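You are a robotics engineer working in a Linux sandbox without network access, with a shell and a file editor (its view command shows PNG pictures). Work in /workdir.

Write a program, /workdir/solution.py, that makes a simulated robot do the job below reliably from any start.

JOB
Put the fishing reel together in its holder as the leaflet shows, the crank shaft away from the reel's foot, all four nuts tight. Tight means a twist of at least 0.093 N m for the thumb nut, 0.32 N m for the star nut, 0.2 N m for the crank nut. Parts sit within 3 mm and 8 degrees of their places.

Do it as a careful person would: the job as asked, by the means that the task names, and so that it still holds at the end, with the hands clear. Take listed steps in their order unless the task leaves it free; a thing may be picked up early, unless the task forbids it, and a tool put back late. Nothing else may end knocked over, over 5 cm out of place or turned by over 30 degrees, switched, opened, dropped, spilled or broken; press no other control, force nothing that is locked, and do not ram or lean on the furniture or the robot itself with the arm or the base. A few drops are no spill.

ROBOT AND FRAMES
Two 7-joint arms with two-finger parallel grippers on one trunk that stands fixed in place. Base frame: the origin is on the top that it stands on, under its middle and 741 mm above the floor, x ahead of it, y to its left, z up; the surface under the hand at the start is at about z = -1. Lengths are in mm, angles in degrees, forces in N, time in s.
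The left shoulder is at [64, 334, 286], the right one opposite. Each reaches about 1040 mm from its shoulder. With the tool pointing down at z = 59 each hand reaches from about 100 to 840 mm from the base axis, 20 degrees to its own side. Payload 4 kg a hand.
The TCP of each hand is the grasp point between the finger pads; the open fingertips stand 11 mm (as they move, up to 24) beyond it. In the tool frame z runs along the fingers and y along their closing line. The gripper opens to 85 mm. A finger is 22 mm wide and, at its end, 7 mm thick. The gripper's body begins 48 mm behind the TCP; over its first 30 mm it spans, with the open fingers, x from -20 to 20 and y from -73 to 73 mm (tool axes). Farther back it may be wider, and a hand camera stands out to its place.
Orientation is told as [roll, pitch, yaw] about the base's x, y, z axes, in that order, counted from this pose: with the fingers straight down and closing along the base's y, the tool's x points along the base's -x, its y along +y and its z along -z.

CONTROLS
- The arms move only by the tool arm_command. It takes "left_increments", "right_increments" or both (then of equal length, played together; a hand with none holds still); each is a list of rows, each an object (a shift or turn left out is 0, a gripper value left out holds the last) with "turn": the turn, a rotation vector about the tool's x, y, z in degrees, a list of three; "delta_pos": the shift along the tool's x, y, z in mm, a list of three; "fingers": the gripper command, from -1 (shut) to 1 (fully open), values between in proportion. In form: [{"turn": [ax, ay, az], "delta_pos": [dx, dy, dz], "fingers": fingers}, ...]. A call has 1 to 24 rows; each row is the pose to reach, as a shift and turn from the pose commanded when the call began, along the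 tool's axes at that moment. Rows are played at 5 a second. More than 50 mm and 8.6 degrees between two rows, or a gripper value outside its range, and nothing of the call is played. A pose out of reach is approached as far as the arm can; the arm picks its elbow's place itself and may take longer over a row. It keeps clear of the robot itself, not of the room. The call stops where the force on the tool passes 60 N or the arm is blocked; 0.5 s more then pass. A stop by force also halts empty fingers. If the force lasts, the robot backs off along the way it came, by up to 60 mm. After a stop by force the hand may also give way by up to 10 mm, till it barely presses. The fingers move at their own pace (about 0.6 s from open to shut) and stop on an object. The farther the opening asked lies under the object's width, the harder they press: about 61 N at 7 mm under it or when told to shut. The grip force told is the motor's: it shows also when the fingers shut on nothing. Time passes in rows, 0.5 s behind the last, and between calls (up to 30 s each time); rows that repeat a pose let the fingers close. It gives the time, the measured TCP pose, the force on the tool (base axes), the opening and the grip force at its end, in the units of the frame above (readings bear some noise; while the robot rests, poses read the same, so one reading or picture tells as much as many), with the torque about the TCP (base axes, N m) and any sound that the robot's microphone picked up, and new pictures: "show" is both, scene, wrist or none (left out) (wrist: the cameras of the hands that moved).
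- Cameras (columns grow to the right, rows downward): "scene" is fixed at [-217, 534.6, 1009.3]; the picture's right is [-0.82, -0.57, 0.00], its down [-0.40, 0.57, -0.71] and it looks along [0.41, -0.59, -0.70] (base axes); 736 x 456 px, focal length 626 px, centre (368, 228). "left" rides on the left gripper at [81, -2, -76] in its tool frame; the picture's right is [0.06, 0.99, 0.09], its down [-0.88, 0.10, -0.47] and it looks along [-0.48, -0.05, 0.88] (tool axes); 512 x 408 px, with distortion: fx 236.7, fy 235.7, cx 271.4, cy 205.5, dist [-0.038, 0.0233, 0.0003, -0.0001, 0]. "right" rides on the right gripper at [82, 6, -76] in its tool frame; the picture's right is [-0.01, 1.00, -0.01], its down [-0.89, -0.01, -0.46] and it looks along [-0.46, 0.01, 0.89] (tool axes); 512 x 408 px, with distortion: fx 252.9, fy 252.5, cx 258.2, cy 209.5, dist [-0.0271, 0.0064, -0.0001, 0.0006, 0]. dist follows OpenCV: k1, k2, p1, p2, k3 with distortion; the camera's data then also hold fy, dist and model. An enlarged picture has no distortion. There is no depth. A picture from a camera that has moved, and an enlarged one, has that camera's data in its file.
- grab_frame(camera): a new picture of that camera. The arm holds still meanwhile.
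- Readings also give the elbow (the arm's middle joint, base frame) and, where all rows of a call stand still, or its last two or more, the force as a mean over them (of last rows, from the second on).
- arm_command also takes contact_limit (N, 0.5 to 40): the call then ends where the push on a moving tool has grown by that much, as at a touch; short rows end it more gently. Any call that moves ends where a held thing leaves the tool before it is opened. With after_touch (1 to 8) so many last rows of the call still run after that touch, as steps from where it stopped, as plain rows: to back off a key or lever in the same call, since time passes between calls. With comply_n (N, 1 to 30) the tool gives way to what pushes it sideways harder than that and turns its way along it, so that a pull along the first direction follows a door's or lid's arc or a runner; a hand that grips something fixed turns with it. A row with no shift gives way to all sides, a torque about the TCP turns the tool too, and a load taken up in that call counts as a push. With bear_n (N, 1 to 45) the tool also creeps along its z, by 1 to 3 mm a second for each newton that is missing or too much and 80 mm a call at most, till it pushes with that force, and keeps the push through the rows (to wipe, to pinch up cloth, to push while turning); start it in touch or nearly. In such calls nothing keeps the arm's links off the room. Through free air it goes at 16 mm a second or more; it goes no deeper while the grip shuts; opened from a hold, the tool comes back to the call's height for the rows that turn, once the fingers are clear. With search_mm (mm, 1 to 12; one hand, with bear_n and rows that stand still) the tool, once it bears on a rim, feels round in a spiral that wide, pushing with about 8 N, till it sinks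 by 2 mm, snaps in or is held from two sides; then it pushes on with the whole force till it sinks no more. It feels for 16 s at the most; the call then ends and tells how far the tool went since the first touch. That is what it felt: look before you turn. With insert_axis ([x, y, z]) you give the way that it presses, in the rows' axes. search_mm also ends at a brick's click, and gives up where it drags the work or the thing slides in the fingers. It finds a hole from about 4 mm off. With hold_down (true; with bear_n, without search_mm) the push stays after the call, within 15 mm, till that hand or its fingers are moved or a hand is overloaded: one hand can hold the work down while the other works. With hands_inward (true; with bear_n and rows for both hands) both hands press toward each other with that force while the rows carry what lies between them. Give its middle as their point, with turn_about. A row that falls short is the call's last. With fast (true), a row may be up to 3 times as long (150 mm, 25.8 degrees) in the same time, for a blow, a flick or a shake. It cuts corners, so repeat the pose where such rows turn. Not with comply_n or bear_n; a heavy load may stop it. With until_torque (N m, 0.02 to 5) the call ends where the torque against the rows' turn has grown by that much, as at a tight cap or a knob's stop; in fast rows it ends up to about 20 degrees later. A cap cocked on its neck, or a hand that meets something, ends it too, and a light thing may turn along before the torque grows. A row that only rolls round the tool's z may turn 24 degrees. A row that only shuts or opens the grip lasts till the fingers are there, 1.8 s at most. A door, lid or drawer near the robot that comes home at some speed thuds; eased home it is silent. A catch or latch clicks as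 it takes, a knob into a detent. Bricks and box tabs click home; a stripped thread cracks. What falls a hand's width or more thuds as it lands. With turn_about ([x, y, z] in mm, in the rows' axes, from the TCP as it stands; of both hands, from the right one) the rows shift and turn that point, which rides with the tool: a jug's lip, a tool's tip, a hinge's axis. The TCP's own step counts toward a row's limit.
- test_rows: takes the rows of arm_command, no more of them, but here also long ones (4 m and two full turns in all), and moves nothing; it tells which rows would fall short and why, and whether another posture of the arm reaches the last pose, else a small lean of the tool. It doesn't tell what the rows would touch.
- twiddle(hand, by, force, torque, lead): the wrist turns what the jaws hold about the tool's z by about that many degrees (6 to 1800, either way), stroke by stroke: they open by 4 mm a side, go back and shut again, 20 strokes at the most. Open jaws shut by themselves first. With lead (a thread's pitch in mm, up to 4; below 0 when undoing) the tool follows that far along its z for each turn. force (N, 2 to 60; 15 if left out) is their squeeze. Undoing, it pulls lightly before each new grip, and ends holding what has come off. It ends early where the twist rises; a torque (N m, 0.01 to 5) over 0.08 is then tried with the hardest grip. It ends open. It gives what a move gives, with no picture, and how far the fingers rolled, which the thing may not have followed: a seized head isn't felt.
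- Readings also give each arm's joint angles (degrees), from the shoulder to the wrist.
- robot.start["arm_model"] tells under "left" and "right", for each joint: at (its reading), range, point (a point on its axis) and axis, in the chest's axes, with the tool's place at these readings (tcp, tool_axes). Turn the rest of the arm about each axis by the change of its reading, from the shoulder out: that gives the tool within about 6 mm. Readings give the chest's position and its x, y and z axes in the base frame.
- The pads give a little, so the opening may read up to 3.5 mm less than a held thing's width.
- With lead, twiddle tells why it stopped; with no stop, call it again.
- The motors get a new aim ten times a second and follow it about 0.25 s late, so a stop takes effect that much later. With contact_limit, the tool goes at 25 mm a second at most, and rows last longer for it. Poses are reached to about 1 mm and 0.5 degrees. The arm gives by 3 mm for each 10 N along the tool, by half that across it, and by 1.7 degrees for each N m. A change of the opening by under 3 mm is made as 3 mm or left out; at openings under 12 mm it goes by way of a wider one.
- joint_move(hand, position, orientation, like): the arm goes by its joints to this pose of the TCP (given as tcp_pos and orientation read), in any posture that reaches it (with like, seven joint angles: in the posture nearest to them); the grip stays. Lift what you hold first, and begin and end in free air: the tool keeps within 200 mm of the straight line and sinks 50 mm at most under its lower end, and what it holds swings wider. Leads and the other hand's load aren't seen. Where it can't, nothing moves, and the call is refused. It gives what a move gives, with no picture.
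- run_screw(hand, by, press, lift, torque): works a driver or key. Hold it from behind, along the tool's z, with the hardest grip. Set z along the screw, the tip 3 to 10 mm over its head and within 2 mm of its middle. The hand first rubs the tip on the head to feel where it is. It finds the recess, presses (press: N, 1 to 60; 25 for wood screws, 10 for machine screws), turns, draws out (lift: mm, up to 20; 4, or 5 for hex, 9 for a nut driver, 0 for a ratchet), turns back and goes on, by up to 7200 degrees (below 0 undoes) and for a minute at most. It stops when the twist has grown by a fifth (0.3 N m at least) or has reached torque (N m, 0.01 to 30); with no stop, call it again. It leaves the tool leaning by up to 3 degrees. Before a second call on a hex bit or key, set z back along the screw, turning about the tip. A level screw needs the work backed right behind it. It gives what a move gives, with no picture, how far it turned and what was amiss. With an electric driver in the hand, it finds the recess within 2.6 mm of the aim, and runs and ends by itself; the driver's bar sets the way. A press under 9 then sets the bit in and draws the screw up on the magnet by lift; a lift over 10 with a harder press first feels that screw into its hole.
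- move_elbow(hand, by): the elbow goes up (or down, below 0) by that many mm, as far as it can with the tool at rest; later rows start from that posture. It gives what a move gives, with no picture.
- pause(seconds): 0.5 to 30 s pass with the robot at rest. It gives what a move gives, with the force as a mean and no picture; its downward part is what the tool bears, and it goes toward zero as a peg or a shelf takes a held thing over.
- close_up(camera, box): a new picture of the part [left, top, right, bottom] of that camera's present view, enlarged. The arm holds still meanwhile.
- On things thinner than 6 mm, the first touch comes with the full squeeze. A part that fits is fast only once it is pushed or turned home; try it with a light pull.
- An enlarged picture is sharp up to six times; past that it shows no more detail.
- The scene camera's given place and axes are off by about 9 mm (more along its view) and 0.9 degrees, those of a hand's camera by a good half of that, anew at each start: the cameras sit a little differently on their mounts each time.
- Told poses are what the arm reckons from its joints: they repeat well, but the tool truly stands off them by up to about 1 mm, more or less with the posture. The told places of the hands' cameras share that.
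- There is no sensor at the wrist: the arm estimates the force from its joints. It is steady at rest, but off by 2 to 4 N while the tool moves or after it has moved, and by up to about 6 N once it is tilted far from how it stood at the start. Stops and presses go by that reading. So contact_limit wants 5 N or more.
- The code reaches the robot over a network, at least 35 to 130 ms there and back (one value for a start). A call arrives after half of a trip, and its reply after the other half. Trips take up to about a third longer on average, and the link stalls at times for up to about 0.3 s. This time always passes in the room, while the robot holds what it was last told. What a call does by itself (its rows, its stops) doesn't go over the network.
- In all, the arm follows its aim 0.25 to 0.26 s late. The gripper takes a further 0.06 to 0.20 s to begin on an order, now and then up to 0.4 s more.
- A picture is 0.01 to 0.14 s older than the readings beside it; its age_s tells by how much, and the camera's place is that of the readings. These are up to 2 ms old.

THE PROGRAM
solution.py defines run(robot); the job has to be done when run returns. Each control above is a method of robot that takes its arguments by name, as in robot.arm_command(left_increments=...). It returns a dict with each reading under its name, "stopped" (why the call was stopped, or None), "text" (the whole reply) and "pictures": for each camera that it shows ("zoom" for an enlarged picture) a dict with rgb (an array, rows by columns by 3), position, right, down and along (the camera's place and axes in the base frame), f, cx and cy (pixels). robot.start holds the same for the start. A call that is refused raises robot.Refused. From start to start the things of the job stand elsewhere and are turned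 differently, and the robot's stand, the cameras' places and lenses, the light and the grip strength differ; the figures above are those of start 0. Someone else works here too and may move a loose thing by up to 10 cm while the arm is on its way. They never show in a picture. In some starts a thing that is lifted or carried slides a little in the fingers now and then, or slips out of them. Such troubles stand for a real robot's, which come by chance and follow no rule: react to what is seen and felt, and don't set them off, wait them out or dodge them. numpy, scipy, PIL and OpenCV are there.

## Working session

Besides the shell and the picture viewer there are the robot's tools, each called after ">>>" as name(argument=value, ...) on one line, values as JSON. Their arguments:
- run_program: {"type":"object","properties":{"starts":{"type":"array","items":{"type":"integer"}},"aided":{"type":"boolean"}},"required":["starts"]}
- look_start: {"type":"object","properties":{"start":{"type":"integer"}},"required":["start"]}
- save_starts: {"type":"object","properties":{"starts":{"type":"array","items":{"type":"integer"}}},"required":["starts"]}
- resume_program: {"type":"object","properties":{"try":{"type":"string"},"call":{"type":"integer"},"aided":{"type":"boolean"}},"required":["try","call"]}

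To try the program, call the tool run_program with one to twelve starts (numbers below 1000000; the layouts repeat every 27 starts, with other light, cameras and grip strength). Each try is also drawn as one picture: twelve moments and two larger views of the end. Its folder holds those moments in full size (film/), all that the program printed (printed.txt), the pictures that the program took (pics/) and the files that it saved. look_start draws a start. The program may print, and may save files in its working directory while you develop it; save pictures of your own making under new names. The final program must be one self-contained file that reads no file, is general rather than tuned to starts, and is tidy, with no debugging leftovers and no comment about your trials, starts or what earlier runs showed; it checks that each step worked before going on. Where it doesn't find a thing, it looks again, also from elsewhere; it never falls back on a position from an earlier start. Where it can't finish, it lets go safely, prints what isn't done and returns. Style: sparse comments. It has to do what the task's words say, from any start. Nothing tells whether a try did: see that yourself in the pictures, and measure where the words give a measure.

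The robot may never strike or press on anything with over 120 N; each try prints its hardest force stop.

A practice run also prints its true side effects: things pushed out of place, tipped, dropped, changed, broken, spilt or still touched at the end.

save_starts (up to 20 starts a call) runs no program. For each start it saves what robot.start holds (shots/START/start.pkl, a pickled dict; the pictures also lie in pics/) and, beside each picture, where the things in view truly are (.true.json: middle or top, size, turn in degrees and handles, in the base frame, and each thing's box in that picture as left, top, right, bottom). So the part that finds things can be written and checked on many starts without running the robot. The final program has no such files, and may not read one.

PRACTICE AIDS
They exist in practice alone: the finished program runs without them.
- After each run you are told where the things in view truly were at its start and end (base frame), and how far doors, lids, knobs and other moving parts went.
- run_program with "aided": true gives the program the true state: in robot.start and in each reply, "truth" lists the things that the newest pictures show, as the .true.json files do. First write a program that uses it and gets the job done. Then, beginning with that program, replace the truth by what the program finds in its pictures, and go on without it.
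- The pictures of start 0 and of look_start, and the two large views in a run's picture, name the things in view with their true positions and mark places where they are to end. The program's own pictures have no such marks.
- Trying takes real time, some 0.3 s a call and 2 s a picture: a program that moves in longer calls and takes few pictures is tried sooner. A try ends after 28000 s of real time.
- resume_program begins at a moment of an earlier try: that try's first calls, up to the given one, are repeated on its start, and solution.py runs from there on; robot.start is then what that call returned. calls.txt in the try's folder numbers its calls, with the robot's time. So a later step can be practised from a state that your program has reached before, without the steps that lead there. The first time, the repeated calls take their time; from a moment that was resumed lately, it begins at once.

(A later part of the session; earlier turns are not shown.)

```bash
        room = np.min([body.shape.distance(body.local(spots + 8 * Z)) for body in bodies], axis=0) - load.kind.radius
        helpers = [a for a in self.arms if a.strain(tool(self.frame[:3, 3] + 100 * Z, bearing(a.shoulder - self.frame[:3, 3]))) < 0.85]
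        reach = np.min([abs(norm((spots - a.shoulder)[:, :2], axis=1) - 460) for a in helpers or self.arms], axis=0)
        cost = norm(spots - self.frame[:3, 3], axis=1) / 100 + (reach / 170) ** 4 + 6 * np.exp(-room / 25)
        cost[(room < 25) | (norm(spots, axis=1) < 170) | (abs(self.leaflet.local(spots)[:, 1] + 350) > 180)] = np.inf
        best = np.inf, None
        for i in np.argsort(cost)[:240:3]:
            if cost[i] + 1 < best[0]:
                for yaw in range(0, 360, 30):
                    T = pose(spots[i]) @ rz(yaw) @ inv(load.T)
                    total = cost[i] + self.awkwardness(arm, [T, up(45) @ T, up(100) @ T], load.kind.width + 20, bodies)
                    best = min(best, (total, T), key=lambda option: option[0])
        return best

    def plan(self, step):
        """A grasp for fitting the part or, failing that, for first standing it somewhere handier."""
        things = self.known(step.kind)
        things = [t for t in things if t.score > SURE] or things[:1]
        stacked = [t for t in things if slant(t.T) < 5 and t.T[2, 3] > self.table + 8]
        direct = [grasp for grasp in (self.direct(thing, step) for thing in things) if grasp]
        best = min(direct, key=lambda grasp: grasp.cost - 3 * (grasp.thing in stacked), default=None)
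        for thing in things if not best or best.cost > 9 else ():
            if slant(thing.T) > 80 and thing.kind in (PILLAR, THUMB_NUT, SMALL_GEAR):
                ends = [Thing(thing.kind, T) for T in (thing.T, thing.T @ up(thing.kind.height) @ rx(180))]
                thing.T = min(ends, key=lambda end: self.relay(thing, end.T)[0]).T
            cost, grasp = self.relay(thing, thing.T)
            if grasp and (not best or cost < best.cost):
                best, grasp.cost = grasp, cost
        if not best:
            raise Trouble("the %s cannot be gripped where it is" % step.kind.name)
        return best

    def relay(self, thing, T):
        thing.T, best, tried = T, (np.inf, None), set()
        for grasp in self.grasps(thing, (0, 12, -12, 25, -25, 45, -45, 60, -60)):
            if (grasp.arm, grasp.tilt) not in tried and grasp.cost + 2 < best[0]:
                tried.add((grasp.arm, grasp.tilt))
                cost, _ = self.free_spot(grasp.arm, Thing(thing.kind, inv(grasp.tool)), [thing])
                best = min(best, (grasp.cost + cost + abs(grasp.tilt) / 20, grasp), key=lambda option: option[0])
        return best
EOF
cat > src/i_handling.py <<'EOF'
from h_grasps import *  #DEV


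# ---------------------------------------------------------------- taking and putting down

class Handler(Planner):
    def approach(self, grasp):
        """Goes over the part and looks at it and its neighbours; None if it is not quite where it was."""
        arm, thing = grasp.arm, grasp.thing
        self.send(arm, grasp.poses(thing.T)[2], max(grasp.opening, 45))
        seen, view = self.examine(arm, thing.kind, thing.T, 14, [thing])
        moved = norm(change(grasp.poses(thing.T)[0], grasp.poses(seen.T)[0]))
        log('  hover', seen.score, change(thing.T, seen.T)); snap('hover' + thing.kind.name, view, [(seen.shape, seen.T)])  #LOG
        if seen.score < LIKELY:
            self.loose.remove(thing)
            self.find(thing.kind, thing.middle)
            return None
        thing.T, thing.score = seen.T, max(seen.score, thing.score)
        others = [t for t in self.loose if t is not thing]
        for other, gap in zip(others, gaps(arm.balls(grasp.poses(thing.T)[:1], grasp.opening), others)):
            if gap < 12:
                again, _ = self.examine(arm, other.kind, other.T, 8, [other])
                other.T = again.T if again.score > SURE else other.T
        return view if moved < 12 and self.rate(grasp) < grasp.cost + 2 else None

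    def pick(self, grasp, first_view):
        arm, thing, kind = grasp.arm, grasp.thing, grasp.thing.kind
        if not arm.line(grasp.poses(thing.T)[1], width=grasp.opening, rest=True):
            raise Trouble("the hand did not get to the " + kind.name)
        view = self.look(arm, thing.middle, kind.extent + 5, [thing])
        T = refine([first_view, view], [kind.shape], thing.T, (2, 2, 1.5, 0.3, 0.3, 4), (3, 1.5, 0.7, 0.5), kind.middle)
        log('  over', likeness(view, kind.shape, T), change(thing.T, T), 'z', T[2, 3] - self.table); snap('over' + kind.name, view, [(kind.shape, T)])  #LOG
        if likeness(view, kind.shape, T) < FAINT:
            raise Trouble("the %s has moved" % kind.name)
        thing.T = T
        at, over, _ = grasp.poses(T)
        arm.line(up(-3) @ over, 4, rest=True)
        if arm.feel(at, 3):
            if arm.T[2, 3] > at[2, 3] + 2.5:
                raise Trouble("the fingers met something beside the " + kind.name)
            arm.rise(1)
        arm.grip(0)
        arm.grip(0)
        if not -4 < arm.width - kind.width < 2.5:
            raise Trouble("the fingers missed the " + kind.name)
        self.loose.remove(thing)
        arm.load, arm.load_seen = Thing(kind, inv(arm.T) @ T), None
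        self.measure_load(arm)

    def measure_load(self, arm):
        """Follows the part in the fingers by how its picture has changed since it was taken."""
        kind, grip = arm.load.kind, arm.load.kind.grip
        view = self.look(arm, apply(arm.T, arm.load.middle), kind.extent + 7)

        def fitted(H, spread, reaches):
            x, _ = fit([(view, kind.shape)], lambda x: [view.tool @ nudge(H @ grip, x) @ inv(grip)], spread, reaches)
            H = nudge(H @ grip, x) @ inv(grip)
            return Thing(kind, H, likeness(view, kind.shape, view.tool @ H))

        loose = (1.5, 0.4, 2, 0.7, 2, 2)
        if not arm.load_seen:
            before = arm.load.T  #LOG
            arm.load = fitted(arm.load.T, (0.4, 1, 0.2, 1, 0.5, 3), (2, 1, 0.5))
            arm.load_seen = fitted(arm.load.T, loose, (1, 0.5, 0.5))
            log('  gripped', arm.width, arm.load.score, change(before @ grip, arm.load.T @ grip), 'bias', change(arm.load.T @ grip, arm.load_seen.T @ grip), 'at', (arm.load.T @ grip)[:3, 3]); snap('grip' + kind.name, view, [(kind.shape, view.tool @ arm.load.T)])  #LOG
            return
        last = arm.load_seen
        seen = fitted(last.T, loose, (1, 0.5))
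        if seen.score < 0.8 * last.score:
            tries = [fitted(nudge(last.T @ grip, np.array([x, 0, z, 0, turn, 0])) @ inv(grip), (2, 0.4, 3, 1, 6, 4), (3, 2, 1, 0.5))
                     for x, z, turn in product((-3, 0, 3), (-3, 0, 3, 7), (-10, 0, 10))]
            seen = max([seen] + tries, key=lambda t: t.score)
        log('  in hand', arm.width, seen.score, change(last.T @ grip, seen.T @ grip))  #LOG
        if seen.score < 0.8 * last.score or norm(change(last.T @ grip, seen.T @ grip)) > 1.5: log('  SLID'); snap('slid' + kind.name, view, [(kind.shape, view.tool @ seen.T)])  #LOG
        if arm.width < kind.width - 4.5 or seen.score < 0.45 * last.score:
            raise Trouble("the %s slipped" % kind.name)
        if norm(change(last.T @ grip, seen.T @ grip) * [1, 1, 1, 0.5, 0.5, 0.5]) > 0.6:
            arm.load.T, arm.load_seen = seen.T @ inv(last.T) @ arm.load.T, seen

    def release(self, arm, opening, height):
        arm.load = None
        arm.grip(opening)
        arm.rise(height)

    def set_down(self, arm):
        kind = arm.load.kind
        _, T = self.free_spot(arm, arm.load)
        if T is None:
            raise Trouble("no room to put down the " + kind.name)
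        place = T @ arm.load.T
        self.send(arm, up(25) @ T)
        self.measure_load(arm)
        T = place @ inv(arm.load.T)
        if not arm.feel(up(5) @ T, 4):
            arm.feel(up(-8) @ T, 1)
        log('  set down', six(inv(place) @ arm.T @ arm.load.T), place[:3, 3])  #LOG
        self.loose.append(Thing(kind, place))
        self.release(arm, kind.width + 20, 45)

    def fetch(self, step):
        """Takes a part for this step in a grasp that serves for fitting it."""
        for _ in range(8):
            if not self.known(step.kind):
                self.find(step.kind)
            if not self.known(step.kind):
                raise Trouble("no %s was found" % step.kind.name)
            grasp = self.plan(step)
            arm, at = grasp.arm, grasp.poses(grasp.thing.T)[0]
            log(' plan', arm.name, grasp.thing.middle, 'spin', grasp.spin, 'tilt', grasp.tilt, 'open', grasp.opening, 'cost', grasp.cost, 'relay' if grasp.seat is None else '')  #LOG
            try:
                view = self.approach(grasp)
                if not view:
                    continue
                self.pick(grasp, view)
            except Trouble as trouble:
                log('  TROUBLE', trouble)  #LOG
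                self.failed.append((arm, at))
                if norm(change(arm.T, at)[:3]) < 70:
                    self.release(arm, grasp.opening, 25)
                continue
            if not arm.rise(22):
                raise Trouble("the %s did not come up" % step.kind.name)
            if grasp.seat is not None:
                return arm, grasp.seat
            self.set_down(arm)
        raise Trouble("the %s could not be picked up" % step.kind.name)

    def recover(self):
        """Puts down what a hand still holds, and looks for what it has lost."""
        for arm in self.arms:
            if not arm.load:
                continue
            kind = arm.load.kind
            arm.grip(0)
            try:
                if arm.width < kind.width - 4.5:
                    raise Trouble("the %s slipped" % kind.name)
                self.set_down(arm)
            except Trouble as trouble:
                log('  TROUBLE in recovery', trouble)  #LOG
                last = apply(arm.T, arm.load.middle)
                self.release(arm, kind.width + 10, 30)
                self.find(kind, last)
EOF
cat > src/j_assembly.py <<'EOF'
from i_handling import *  #DEV


# ---------------------------------------------------------------- putting the reel together

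class Step:
    """A part goes on at height entry and comes to rest at seat. A nut is then screwed
    down by six turns of its pitch, and tightened to twist (N m)."""

    def __init__(self, kind, at, entry, seat, yaw=0, pitch=0, twist=0):
        self.kind, self.at, self.entry, self.seat, self.yaw = kind, at, entry, seat, yaw
        self.pitch, self.twist = pitch, twist
        self.home = seat - 6 * pitch
        self.opening = 56 if kind is STAR_NUT else kind.width + 9


STEPS = [
    Step(PILLAR, ROD_A, 96, 20), Step(PILLAR, ROD_B, 96, 20), Step(PILLAR, PIN, 34, 20),
    Step(SPOOL, (0, 0), 18, 7.5),
    Step(PLATE, (0, 0), 96, 60.3),
    Step(LARGE_GEAR, SHAFT, 124, 65.5, yaw=90), Step(SMALL_GEAR, (0, 0), 78, 65.5, yaw=15),
    Step(COLLAR, SHAFT, 124, 74.5),
    Step(COVER, (0, 0), 96, 65.5),
    Step(THUMB_NUT, ROD_A, 96, 88, pitch=0.8, twist=0.3), Step(THUMB_NUT, ROD_B, 96, 88, pitch=0.8, twist=0.3),
    Step(STAR_NUT, SHAFT, 124, 101.2, pitch=1.25, twist=0.8),
    Step(CRANK, SHAFT, 124, 105.8),
    Step(CRANK_NUT, SHAFT, 124, 121.3, pitch=1.25, twist=0.5),
]
OFFSETS = [0 * Z, 0 * Z, *1.1 * heading(np.array([0, 180, 90, 270])), *2 * heading(np.arange(0, 360, 60))]


class Fitter(Handler):
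    def measure_reel(self, arm):
        """Follows the reel, which has some play in its holder."""
        view = self.look(arm, apply(self.frame, 0.5 * self.reel_top * Z), 72, self.reel)
        view.screens += [Body(arm.load.shape, view.tool @ arm.load.T)] if arm.load else []
        parts = [part for part in self.reel if part.kind in (FRAME, PLATE, COVER)]
        pairs = [(view.behind([Body(p.shape, self.frame @ p.T) for p in self.reel if p is not part]), part.shape)
                 for part in parts]
        results = []
        for yaw in (0, 4, -4, 8, -8):
            results.append(fit(pairs, lambda x: [nudge(self.frame, x) @ part.T for part in parts],
                               (1, 1, 0.3, 0.05, 0.05, 2), (2.5, 1.2, 0.7), (0, 0, 0, 0, 0, yaw)))
            if results[-1][1] > 0.6:
                break
        x, quality = max(results, key=lambda result: result[1])
        log('  reel', x, quality)  #LOG
        if quality > 0.3:
            self.frame = nudge(self.frame, x)

    def insert(self, arm, step, seat):
        def held(height, offset=0 * Z):
            return pose(offset) @ self.frame @ up(height - step.seat) @ seat @ inv(arm.load.T)

        if step.at == SHAFT or step.kind is SMALL_GEAR:
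            plate = next(part for part in self.reel if part.kind is PLATE)
            seat = pose((apply(plate.T, (*step.at, 0)) - seat[:3, 3]) * FLAT) @ seat
        self.send(arm, held(self.reel_top + 14))
        for offset in OFFSETS:
            for height in (step.entry + 8, step.entry + 3):
                self.measure_load(arm)
                self.measure_reel(arm)
                if not arm.line(held(height, offset), 6, rest=True):
                    raise Trouble("the %s did not get over its place" % step.kind.name)
            log('  aimed', six(inv(self.frame @ seat) @ arm.T @ arm.load.T))  #LOG
            legs = [(step.entry - 5, 1), (step.seat + 4, 3)] if step.entry > step.seat + 12 else []
            touched = any(arm.feel(held(height, offset), pace) for height, pace in legs + [(step.seat - 4, 1)])
            depth = (inv(self.frame) @ arm.T @ arm.load.T)[2, 3] - step.seat
            log('  down', touched, depth, six(inv(self.frame @ seat) @ arm.T @ arm.load.T), arm.force, 'RETRY' if depth > 1.5 else '')  #LOG
            self.measure_load(arm)
            if (inv(self.frame) @ arm.T @ arm.load.T)[2, 3] < step.seat + 1.5:
                return
            arm.line(held(step.entry + 8, offset), 5, rest=True)
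        arm.line(held(self.reel_top + 14), 6)
        raise Trouble("the %s did not go on" % step.kind.name)

    def screw(self, arm, step, turned=0):
        """Runs the nut down in strokes of the wrist, then tightens it in small turns."""
        kind, centre, idle, felt = step.kind, up(step.pitch * turned / 360) @ arm.aim, [], []

        def room():
            return arm.coordinates(arm.aim)[6] + STROKE

        def regrip(width):
            arm.grip(step.opening)
            idle.append(arm.twist)
            arm.roll(-60 * ((2 * STROKE + 10 - room()) // 60))
            sunk = step.pitch * min(turned / 360, 6)
            arm.line(tool(centre[:3, 3] - sunk * Z, bearing(-arm.aim[:, 0])), rest=True)
            idle.append(arm.twist)
            arm.grip(width)
            if arm.width < kind.width - 2.8 and not width:
                raise Trouble("the %s is not between the fingers" % kind.name)

        arm.load = None
        while turned < 1980:
            before = room()
            arrived = arm.roll(min(before, 2000 - turned), until_torque=0.3)
            turned += max(before - room(), 20)
            log('   stroke', turned, arrived, arm.twist, arm.width, arm.force, arm.joints[2])  #LOG
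            if not arrived and arm.twist > 0.25:
                break
            regrip(kind.width - 3)
        regrip(0)
        while turned < 3400:
            lack = step.twist - np.mean(felt[-3:] or 0)
            if lack < 0 and len(felt) >= 3:
                return
            if len(felt) > 25 and np.mean(felt[-12:]) > 0.55 * step.twist:
                return
            if room() < 5:
                regrip(0)
            turn = np.clip(20 * min(lack, step.twist - np.mean(felt[-1:] or 0)) / step.twist, 2, 14)
            arm.play(2 * [arm.aim @ rz(turn)])
            turned += turn
            felt.append(arm.twist - np.mean(idle))
            log('   turn', turned, felt[-1], arm.force)  #LOG
        raise Trouble("the %s did not come tight" % kind.name)

    def inspect(self, arm, step, T):
        """The part as it is seen in its place, in the frame's axes; None if it is not there."""
        kind = step.kind
        for turn in (0, 70, 70):
            if turn:
                c = arm.coordinates(arm.aim)
                self.travel(arm, arm.placed([*c[:6], wrap(c[6] + turn, 240)]))
            self.measure_reel(arm)
            view = self.look(arm, apply(self.frame @ T, kind.middle), kind.extent + 6)
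            seen = locate([view], kind, self.frame @ T, 1.5)
            part = Thing(kind, inv(self.frame) @ seen.T)
            twisted = kind.period >= 180 and abs(wrap(bearing(part.T[:, 0]), kind.period)) > 6
            log('  seen', seen.score, change(T, part.T)); snap('seen' + kind.name, view, [(kind.shape, seen.T)])  #LOG
            if likeness(view, kind.shape, seen.T) > FAINT and norm(change(T, part.T)[:3]) < 2.5 and not twisted:
                return part
        return None

    def mount(self, step):
        arm, seat = self.fetch(step)
        self.insert(arm, step, seat)
        if step.twist:
            self.screw(arm, step)
        self.release(arm, step.opening, max(self.reel_top - step.home, step.kind.height) - step.kind.floor + 16)
        arm.grip(60)
        part = self.inspect(arm, step, up(step.home - step.seat) @ seat)
        if not part:
            log('  UNSEEN')  #LOG
        self.reel.append(part or Thing(step.kind, up(step.home - step.seat) @ seat))
        self.wanted.remove(step.kind)

    def assemble(self, todo):
        self.survey()
        attempts = 0
        while todo:
            log('STEP', len(STEPS) - len(todo), todo[0].kind.name); checkpoint(self, todo)  #LOG
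            try:
                self.mount(todo[0])
                del todo[0]
                attempts = 0
            except Trouble as trouble:
                log('  TROUBLE', trouble)  #LOG
                self.recover()
                attempts += 1
                if attempts == 4:
                    raise


def run(robot):
    robot = Counted(robot)  #LOG
    todo = list(STEPS)
    fitter = Fitter(robot, [BLOCK] + [step.kind for step in STEPS])
    try:
        fitter.assemble(todo)
    except Trouble as trouble:
        print("Stopped: %s. Not fitted: %s." % (trouble, ", ".join(step.kind.name for step in todo)))
    for arm in sorted(fitter.arms, key=lambda arm: arm.T[2, 3]):
        fitter.park(arm, fitter.frame[:3, 3])
    log('END', time.process_time())  #LOG
EOF
python3 - <<'EOF'
import sys; sys.path.insert(0,'tmp')
from ed import *
sub('src/e_arm.py','OPEN = 85\n','OPEN = 85\nSTROKE = 120\n')
sub('src/g_finding.py','LIKELY, SURE = 0.27, 0.42','FAINT, LIKELY, SURE = 0.16, 0.25, 0.42')
sub('src/c_parts.py','''        self.extent = np.hypot''','''        self.grip = pose((*axle, (floor + self.height) / 2))
        self.extent = np.hypot''')
sub('src/c_parts.py','"grey", 18, 3, 0, [90])','"grey", 18, 4.5, 0, [90])')
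sub('src/c_parts.py','"brown", 42, 2.5, 60)','"brown", 42, 4, 60)')
sub('src/d_vision.py','''    def scale(self''','''    def behind(self, bodies):
        twin = copy(self)
        twin.screens = self.screens + bodies
        return twin

    def scale(self''')
sub('src/a_geometry.py','from functools','from copy import copy\nfrom functools')
open('dev/devlog.py','a').write('''
def checkpoint(b, todo):
    pickle.dump(plain(dict(frame=b.frame, table=b.table, holder=b.holder, leaflet=b.leaflet, reel=b.reel, loose=b.loose, scores=[t.score for t in b.loose], cartons=b.cartons, left=len(todo),
        arms=[dict(correction=a.correction, grey=a.grey, mount=a.mount, shoulder=a.shoulder, T=a.T, lens={k: a.lens[k] for k in ('f', 'cx', 'cy')}) for a in b.arms])), open('state_%d.pkl' % _STATE['n'], 'wb'))
''')
sub('dev/devlog.py','cast=o.cast','cast=o.grey')
EOF
python3 build.py; python3 -m pyflakes solution.py 2>/dev/null | head; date
```

```text
1746 lines
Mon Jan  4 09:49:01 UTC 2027
```

```bash
cd /workdir; ls; wc -l src/*.py dev/*.py; cat build.py
```

```text
build.py
dev
old
pics
runs
shots
solution.py
src
start0
tmp
    99 src/a_geometry.py
   171 src/b_shape.py
   141 src/c_parts.py
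   191 src/d_vision.py
   215 src/e_arm.py
   104 src/f_bench.py
   330 src/g_finding.py
   140 src/h_grasps.py
   143 src/i_handling.py
   177 src/j_assembly.py
    29 dev/base0.py
    53 dev/base1.py
    41 dev/devlog.py
    94 dev/exp1.py
   104 dev/exp2.py
   119 dev/exp3.py
    30 dev/exp4.py
    32 dev/exp5.py
  2213 total
"""build.py [final] [extra files]: joins src/*.py into solution.py"""
import glob,sys,re
final='final' in sys.argv
extra=[a for a in sys.argv[1:] if a.endswith('.py')]
out=[]
for f in sorted(glob.glob('/workdir/src/?_*.py')):
    for l in open(f).read().rstrip('\n').split('\n'):
        if l.endswith('#DEV') or (final and l.endswith('#LOG')): continue
        out.append(l)
s='\n'.join(out)+'\n'
if not final:
    s="import os\nos.environ['OPENBLAS_NUM_THREADS']='1'\n"+s+open('/workdir/dev/devlog.py').read()
for f in extra: s+=open(f).read()
open('/workdir/solution.py','w').write(s); compile(s,'solution.py','exec'); print(len(s.split('\n')),'lines')
```

```bash
cd /workdir; cat src/a_geometry.py src/b_shape.py src/c_parts.py
```

```text
"""Puts the fishing reel together in its holder, in the order of the leaflet.

Parts are found and measured by fitting their edges to the hand cameras' pictures.
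Lengths are in mm, angles in degrees; poses are 4 x 4 matrices in the base frame.
"""
from copy import copy
from functools import cached_property, lru_cache
from itertools import product

import cv2
import numpy as np
from numpy.linalg import inv, norm
from scipy import ndimage
from scipy.spatial import ConvexHull
from scipy.spatial.transform import Rotation


# ---------------------------------------------------------------- geometry

def pose(shift=(0, 0, 0), turn=(0, 0, 0)):
    T = np.eye(4)
    T[:3, :3] = cv2.Rodrigues(np.radians(np.array(turn, float)))[0]
    T[:3, 3] = shift
    return T


def rz(angle):
    return pose(turn=(0, 0, angle))


def ry(angle):
    return pose(turn=(0, angle, 0))


def rx(angle):
    return pose(turn=(angle, 0, 0))


def up(height):
    return pose((0, 0, height))


def apply(T, points):
    return np.asarray(points) @ T[:3, :3].T + T[:3, 3]


def turn_of(T):
    return Rotation.from_matrix(T[:3, :3]).as_rotvec(degrees=True)


def wrap(angle, period=360):
    return (angle + period / 2) % period - period / 2


def bearing(v):
    return np.degrees(np.arctan2(v[1], v[0]))


def heading(angle):
    return np.array([np.cos(np.radians(angle)), np.sin(np.radians(angle)), 0 * angle]).T


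def unit(v):
    return v / np.maximum(norm(v, axis=-1, keepdims=True), 1e-9)


def swing(a, b):
    """The shortest turn that takes direction a to direction b."""
    axis = np.cross(a, b)
    return unit(axis) * np.degrees(np.arctan2(norm(axis), np.dot(a, b)))


def nudge(T, x):
    """T shifted and turned about its origin, along the base's axes."""
    return pose(T[:3, 3] + x[:3], x[3:6]) @ pose(-T[:3, 3]) @ T


def change(A, B):
    """The nudge that takes A to B."""
    return np.r_[B[:3, 3] - A[:3, 3], turn_of(B @ inv(A))]


def slant(T):
    return np.degrees(np.arccos(np.clip(T[2, 2], -1, 1)))


def lattice(reach, step, a=(1, 0, 0), b=(0, 1, 0)):
    ticks = step * np.arange(-round(reach / step), round(reach / step) + 1.)
    return (ticks[:, None, None] * np.array(a) + ticks[:, None] * np.array(b)).reshape(-1, 3)


Z = np.array([0., 0., 1.])
FLAT = np.array([1., 1., 0.])
DOWN = ry(180)


def tool(place, yaw, tilt=0):
    """A tool pose whose camera faces along yaw; a positive tilt raises the camera."""
    return pose(place) @ rz(yaw) @ ry(tilt) @ DOWN
from a_geometry import *  #DEV


# ---------------------------------------------------------------- shapes

class Shape:
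    """A rigid thing as edges that a picture shows and solids that hide them."""

    def __init__(self):
        self.rings, self.walls, self.lines, self.tubes, self.blocks, self.corners = [], [], [], [], [], []

    def ring(self, r, z, at=(0, 0)):
        self.rings.append((*at, z, r))
        return self

    def wall(self, r0, z0, r1, z1, at=(0, 0)):
        self.walls.append((*at, r0, z0, r1, z1))
        return self

    def solid(self, r, z0, z1, at=(0, 0), bore=0):
        self.tubes.append((*at, bore, r, z0, z1))
        self.corners += [[*at, z] + r * heading(np.arange(0, 360, 90 if r < 5 else 30)) for z in (z0, z1)]
        return self

    def convex(self, corners):
        faces = np.unique(ConvexHull(corners).equations.round(6), axis=0)
        self.blocks.append((faces[:, :3], -faces[:, 3]))
        self.corners.append(corners)
        return self

    def outline(self, corners, z):
        self.lines += [((*a, z), (*b, z)) for a, b in zip(corners, np.roll(corners, -1, 0))]
        return self

    def tube(self, r, z0, z1, bore=0, chamfer=0, mouth=0, at=(0, 0)):
        for z, inward in ((z0, 1), (z1, -1)):
            self.ring(r - chamfer, z, at)
            if chamfer:
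                self.ring(r, z + inward * chamfer, at)
            if bore:
                self.ring(bore + mouth, z, at)
            if mouth:
                self.ring(bore, z + inward * mouth, at)
        self.solid(r - chamfer, z0, z1, at, bore + mouth)
        if chamfer or mouth:
            self.tubes.append((*at, bore, r, z0 + max(chamfer, mouth), z1 - max(chamfer, mouth)))
        return self.wall(r, z0 + chamfer, r, z1 - chamfer, at)

    def prism(self, corners, z0, z1, edges=True):
        if edges:
            self.outline(corners, z0).outline(corners, z1)
            self.lines += [((*c, z0), (*c, z1)) for c in corners]
        return self.convex([(*c, z) for c in corners for z in (z0, z1)])

    def box(self, x0, x1, y0, y1, z0, z1, edges=True):
        return self.prism([(x0, y0), (x1, y0), (x1, y1), (x0, y1)], z0, z1, edges)

    @cached_property
    def skin(self):
        return np.vstack(self.corners)

    @cached_property
    def ball(self):
        centre = (self.skin.min(0) + self.skin.max(0)) / 2
        return centre, 1.04 * norm(self.skin - centre, axis=1).max()

    def distance(self, points):
        gap = np.full(len(points), np.inf)
        if self.tubes:
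            x, y, _, outer, z0, z1 = np.array(self.tubes).T[:, :, None]
            beside = np.hypot(points[:, 0] - x, points[:, 1] - y) - outer
            beyond = np.maximum(z0 - points[:, 2], points[:, 2] - z1)
            gap = (np.hypot(beside.clip(0), beyond.clip(0)) + np.maximum(beside, beyond).clip(None, 0)).min(0)
        for normals, offsets in self.blocks:
            gap = np.minimum(gap, (points @ normals.T - offsets).max(1))
        return gap

    def top(self, points):
        """The height of the highest broad face over or under each point."""
        heights = [np.full(len(points), -np.inf)]
        for x, y, inner, outer, _, z in self.tubes:
            r = np.hypot(points[:, 0] - x, points[:, 1] - y)
            heights.append(np.where((outer > 15) & (r >= inner) & (r < outer), z, -np.inf))
        for normals, offsets in self.blocks:
            level = abs(normals[:, 2]) < 0.5
            within = (points @ normals[level].T < offsets[level]).all(1)
            heights.append(np.where(within, offsets[normals[:, 2].argmax()], -np.inf))
        return np.max(heights, axis=0)

    def hides(self, eye, points, margin=-0.06):
        ray = eye - points
        hidden = np.zeros(len(points), bool)
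        if self.tubes:
            x, y, inner, outer, z0, z1 = np.array(self.tubes).T[:, :, None]
            rise = np.where(abs(ray[:, 2]) < 1e-6, 1e-6, ray[:, 2])
            a, b = (z0 - margin - points[:, 2]) / rise, (z1 + margin - points[:, 2]) / rise
            first, last = np.minimum(a, b).clip(0, 1), np.maximum(a, b).clip(0, 1)
            dx, dy = points[:, 0] - x, points[:, 1] - y
            nearest = -(dx * ray[:, 0] + dy * ray[:, 1]) / (ray[:, 0] ** 2 + ray[:, 1] ** 2 + 1e-9)
            r0, r1, r2 = (np.hypot(dx + t * ray[:, 0], dy + t * ray[:, 1])
                          for t in (nearest.clip(first, last), first, last))
            in_wall = (inner == 0) | (np.maximum(r1, r2) > inner - margin)
            hidden = ((last > first) & (r0 < outer + margin) & in_wall).any(0)
        for normals, offsets in self.blocks:
            rate = ray @ normals.T + 1e-9
            t = (offsets + margin - points @ normals.T) / rate
            hidden |= np.where(rate < 0, t, 0).max(1).clip(0) < np.where(rate > 0, t, 1).min(1).clip(None, 1)
        return hidden

    def edges(self, eye, spacing):
        """Points on the edges that are seen from eye, and the edges' directions there."""
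        points, tangents, lines = [np.zeros((0, 3))], [np.zeros((0, 3))], list(self.lines)
        for x, y, z, r in self.rings:
            count = max(8, int(2 * np.pi * r / spacing))
            out = heading(np.arange(count) * 360 / count + 37 * r)
            points.append([x, y, z] + r * out)
            tangents.append(out[:, [1, 0, 2]] * [-1, 1, 0])
        for x, y, r0, z0, r1, z1 in self.walls:
            toward = eye[:2] - [x, y]
            cosine = (r0 + (r1 - r0) * (eye[2] - z0) / (z1 - z0)) / (norm(toward) + 1e-9)
            for sign in (1, -1) if abs(cosine) < 1 else ():
                out = heading(bearing(toward) + sign * np.degrees(np.arccos(cosine)))
                lines.append(([x, y, z0] + r0 * out, [x, y, z1] + r1 * out))
        if lines:
            a, b = np.array(lines, float).transpose(1, 0, 2)
            seen_length = norm(np.cross(b - a, unit(eye - a)), axis=1)
            counts = np.ceil(seen_length / spacing - 0.15).astype(int)
            which = np.repeat(np.arange(len(a)), counts)
            share = (np.arange(len(which)) - (np.cumsum(counts) - counts)[which] + 0.5) / counts[which]
            points.append(a[which] + share[:, None] * (b - a)[which])
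            tangents.append(unit(b - a)[which])
        points, tangents = np.vstack(points), np.vstack(tangents)
        seen = ~self.hides(eye, points)
        return points[seen], tangents[seen]


class Body:
    """A shape at a place."""

    def __init__(self, shape, T):
        self.shape, self.T = shape, T

    @property
    def centre(self):
        return apply(self.T, self.shape.ball[0])

    def local(self, points):
        return (points - self.T[:3, 3]) @ self.T[:3, :3]


def in_sight(eye, points, bodies):
    seen = np.ones(len(points), bool)
    rays = unit(points - eye)
    for body in bodies:
        toward = body.centre - eye
        near = seen & (toward @ toward - (rays @ toward).clip(0) ** 2 < body.shape.ball[1] ** 2)
        if near.any():
            seen[near] = ~body.shape.hides(body.local(eye), body.local(points[near]), 0.4)
    return seen


def gaps(balls, bodies, far=60):
    """The least distance from each body to the balls (rows of x, y, z and radius), up to far."""
    low, high = (balls[:, :3] - balls[:, 3:]).min(0), (balls[:, :3] + balls[:, 3:]).max(0)
    out = np.full(len(bodies), float(far))
    for i, body in enumerate(bodies):
        centre, reach = body.centre, body.shape.ball[1] + far
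        if norm(centre - centre.clip(low, high)) < reach:
            near = balls[norm(balls[:, :3] - centre, axis=1) - balls[:, 3] < reach]
            out[i] = (body.shape.distance(body.local(near[:, :3])) - near[:, 3]).min(initial=far)
    return out
from b_shape import *  #DEV


# ---------------------------------------------------------------- the reel
# The frame's axes: x along its two rods, y toward its foot, z up from the holder's top.

ROD_A, ROD_B, PIN, SHAFT = (-39, 0), (39, 0), (0, -39), (0, -24)
BOARD = 16


def dish_shape():
    s = Shape().tube(47, 0, 20, bore=31, chamfer=1.2).ring(31, 10).solid(32, 0, 10)
    return s.tube(8, 9, 18, bore=3.2, chamfer=1, mouth=1)


def frame_shape():
    s = dish_shape().tube(2.35, 19, 34, chamfer=0.8, at=PIN)
    for at in (ROD_A, ROD_B):
        s.wall(2.32, 20, 2.32, 82, at).wall(2.5, 83, 2.5, 95, at).ring(2.5, 95.3, at).solid(2.3, 20, 96, at)
    return s.box(-5.8, 5.8, 44, 55, 5, 46).box(-32, 32, 53.1, 57, 33, 46.3)


def spool_shape():
    s = Shape().tube(2.97, 0, 70, chamfer=1).tube(6, 50.2, 51.8).wall(25, 13, 25, 47).solid(25, 12, 48)
    return s.tube(28, 9.8, 12.4, chamfer=0.7).tube(28, 47.4, 50.1, chamfer=0.7)


def plate_shape():
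    s = Shape().tube(47, 0, 5).ring(3, 5, ROD_A).ring(3, 5, ROD_B).ring(3.7, 5)
    s.ring(3.55, 5, SHAFT).wall(3.55, 5, 3.55, 29, SHAFT).wall(4, 34, 4, 62, SHAFT)
    return s.ring(4, 62.6, SHAFT).ring(3, 63.7, SHAFT).solid(3.55, 4, 63, SHAFT).solid(4, 33, 62.6, SHAFT)


def gear_shape(teeth, root, tip, flank, height, bore):
    tooth = [(root, -flank, 0), (tip, -0.52, 0), (tip, 0.52, 0), (root, flank, 0)]
    corners = np.vstack([apply(rz(360 * k / teeth), tooth) for k in range(teeth)])[:, :2]
    s = Shape().outline(corners, height).outline(corners, 0).ring(bore, height).ring(bore, 0)
    return s.wall(tip - 0.3, 0, tip - 0.3, height).solid(tip - 0.5, 0, height, bore=bore)


def cover_shape():
    s = Shape().ring(46.8, 17.8).ring(47, 0).wall(47, 0, 47, 17).solid(46.8, 0, 17.8).tube(10, 17, 27, chamfer=1)
    return s.ring(3.1, 18, ROD_A).ring(3.1, 18, ROD_B).ring(8.3, 18, SHAFT)


def star_shape():
    s = Shape().tube(9, 0, 12, bore=4.3, chamfer=0.5, mouth=0.85)
    arm = [(7, -4.55, 0), (22, -2.9, 0), (23.7, -0.5, 0), (23.7, 0.5, 0), (22, 2.9, 0), (7, 4.55, 0)]
    face = [(7, -4, 0), (21.7, -2.3, 0), (23.1, 0, 0), (21.7, 2.3, 0), (7, 4, 0)]
    for k in range(6):
        s.prism(apply(rz(60 * k), arm)[:, :2], 3.8, 10.1).outline(apply(rz(60 * k), face)[:, :2], 10.7)
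    return s


def crank_shape():
    s = Shape().tube(9, 0, 8, bore=4.3, chamfer=0.65, mouth=0.85).box(-48, 48, -6, 6, 0, 4)
    for at in ((-43, 0), (43, 0)):
        s.ring(5.9, 31, at).ring(8.4, 28.2, at).wall(8.4, 15, 8.4, 28, at).wall(5.7, 5, 8.2, 14, at)
        s.solid(8.35, 14, 28.2, at).solid(5.6, 4, 30.9, at)
    return s


def cap_shape():
    return Shape().ring(9.7, 13).ring(9.8, 0.6).wall(9.85, 1, 9.85, 12.5).solid(9.7, 0, 13).solid(6, 13, 17)


def holder_shape():
    s = Shape().box(-80, 80, -80, 80, -BOARD, 0)
    for at in (*product((-37.5, 37.5), repeat=2), (-11.5, 55), (11.5, 55)):
        s.solid(4.8, 0, 12, at)
    return s


def block_shape():
    s = Shape().box(-74.5, 74.5, -34.5, 34.5, 0, 14).ring(3.6, 14, (-35, 0))
    for at in ((28, -21.5), (28, 21.5), (65, 0)):
        s.tube(2.3, 14, 26, at=at)
    return s


def leaflet_shape():
    sheet = pose((0, -96, 2)) @ rx(61)
    s = Shape().convex([(x, *p) for x in (-210, 210) for p in ((-96, 0), (-96, 2), (49.4, 264.3), (97, 0))])
    s.lines += [apply(sheet, [(x, 0, 0.1), (x, 300, 0.1)]) for x in (-210, 210)]
    s.lines += [apply(sheet, [(x, 95, 0.1), (x, 271, 0.1)]) for x in (-122, -41, 41, 122)]
    s.lines += [apply(sheet, [(-210, y, 0.1), (210, y, 0.1)]) for y in (0, 95, 183, 271, 300)]
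    return s


class Kind:
    """A sort of part. It is gripped across width, about the upright line through axle, with the
    fingertips at height floor. It looks the same after a turn by period (0: after any turn), and like
    sketch from afar. Besides upright it can lie tipped about its x axis by any of the angles in rests."""

    def __init__(self, name, shape, colour=None, width=0, floor=0, period=0, rests=(), axle=(0, 0), sketch=None):
        self.name, self.shape, self.colour = name, shape, colour
        self.width, self.floor, self.period, self.rests, self.axle = width, floor, period, rests, axle
        self.sketch, self.sketch_period = sketch or (shape, period)
        self.radius, self.height = norm(shape.skin[:, :2], axis=1).max(), shape.skin[:, 2].max()
        self.middle = np.array([0, 0, self.height / 2])
        self.grip = pose((*axle, (floor + self.height) / 2))
        self.extent = np.hypot(self.radius, self.height / 2)
        self.step = np.clip(self.radius / 9, 2.6 if sketch else 1.4, 3.5)
        self.spots = min(0.55 * self.radius, 28) * heading(np.arange(0, 360, 60)) + Z * min(self.height / 2, 20)

    def resting(self, angle):
        T = rx(angle) @ pose(-self.middle)
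        return up(-apply(T, self.shape.skin)[:, 2].min()) @ T


FRAME = Kind("reel frame", frame_shape(), period=360)
HOLDER = Kind("holder", holder_shape())
LEAFLET = Kind("leaflet", leaflet_shape())
BLOCK = Kind("block", block_shape(), "brown", period=360, sketch=(Shape().box(-74.5, 74.5, -34.5, 34.5, 0, 14), 180))
PILLAR = Kind("pillar", Shape().tube(6, 0, 40, bore=2.95, chamfer=0.52, mouth=0.82), "grey", 12, 20, 0, [90])
SPOOL = Kind("spool", spool_shape(), "grey", 6, 54, 0, [22, 90, 141])
PLATE = Kind("bridge plate", plate_shape(), "grey", 8, 36, 360, [-139], SHAFT, (Shape().tube(47, 0, 5, bore=3.7), 0))
SMALL_GEAR = Kind("small gear", gear_shape(12, 5.75, 8.03, 1, 12, 3.3), "brown", 13, 2.5, 30, [90],
                  sketch=(Shape().tube(7.4, 0, 12, bore=3.3), 0))
LARGE_GEAR = Kind("large gear", gear_shape(29, 15.9, 18, 1.15, 9, 4.3), "brown", 33, 2, 360 / 29,
                  sketch=(Shape().tube(17.2, 0, 9, bore=4.3), 0))
COLLAR = Kind("drag collar", Shape().tube(13, 0, 3, chamfer=0.55).tube(7.5, 2, 19, bore=4.5, chamfer=1),
              "black", 15, 6, 0, [109, 180])
COVER = Kind("gear cover", cover_shape(), "blue", 20, 19.5, 360, [166, 180],
             sketch=(Shape().tube(47, 0, 18).tube(10, 17, 27), 0))
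THUMB_NUT = Kind("thumb nut", Shape().tube(8.8, 0, 14, bore=2.75, mouth=0.75), "grey", 18, 4.5, 0, [90])
STAR_NUT = Kind("star nut", star_shape(), "brown", 42, 4, 60)
CRANK = Kind("crank", crank_shape(), "black", 18, 1.8, 180, [100])
CRANK_NUT = Kind("crank nut", cap_shape(), "black", 20, 3, 0, [90])
CRANK.spots = np.array([(-43., 0, 24), (43, 0, 24)])
PLATE.spots[:, 2], SPOOL.spots[:, 2], PILLAR.spots[::2, 2] = 5, 50, 37


class Thing(Body):
    def __init__(self, kind, T, score=1):
        super().__init__(kind.shape, T)
        self.kind, self.score = kind, score

    @property
    def middle(self):
        return apply(self.T, self.kind.middle)
```

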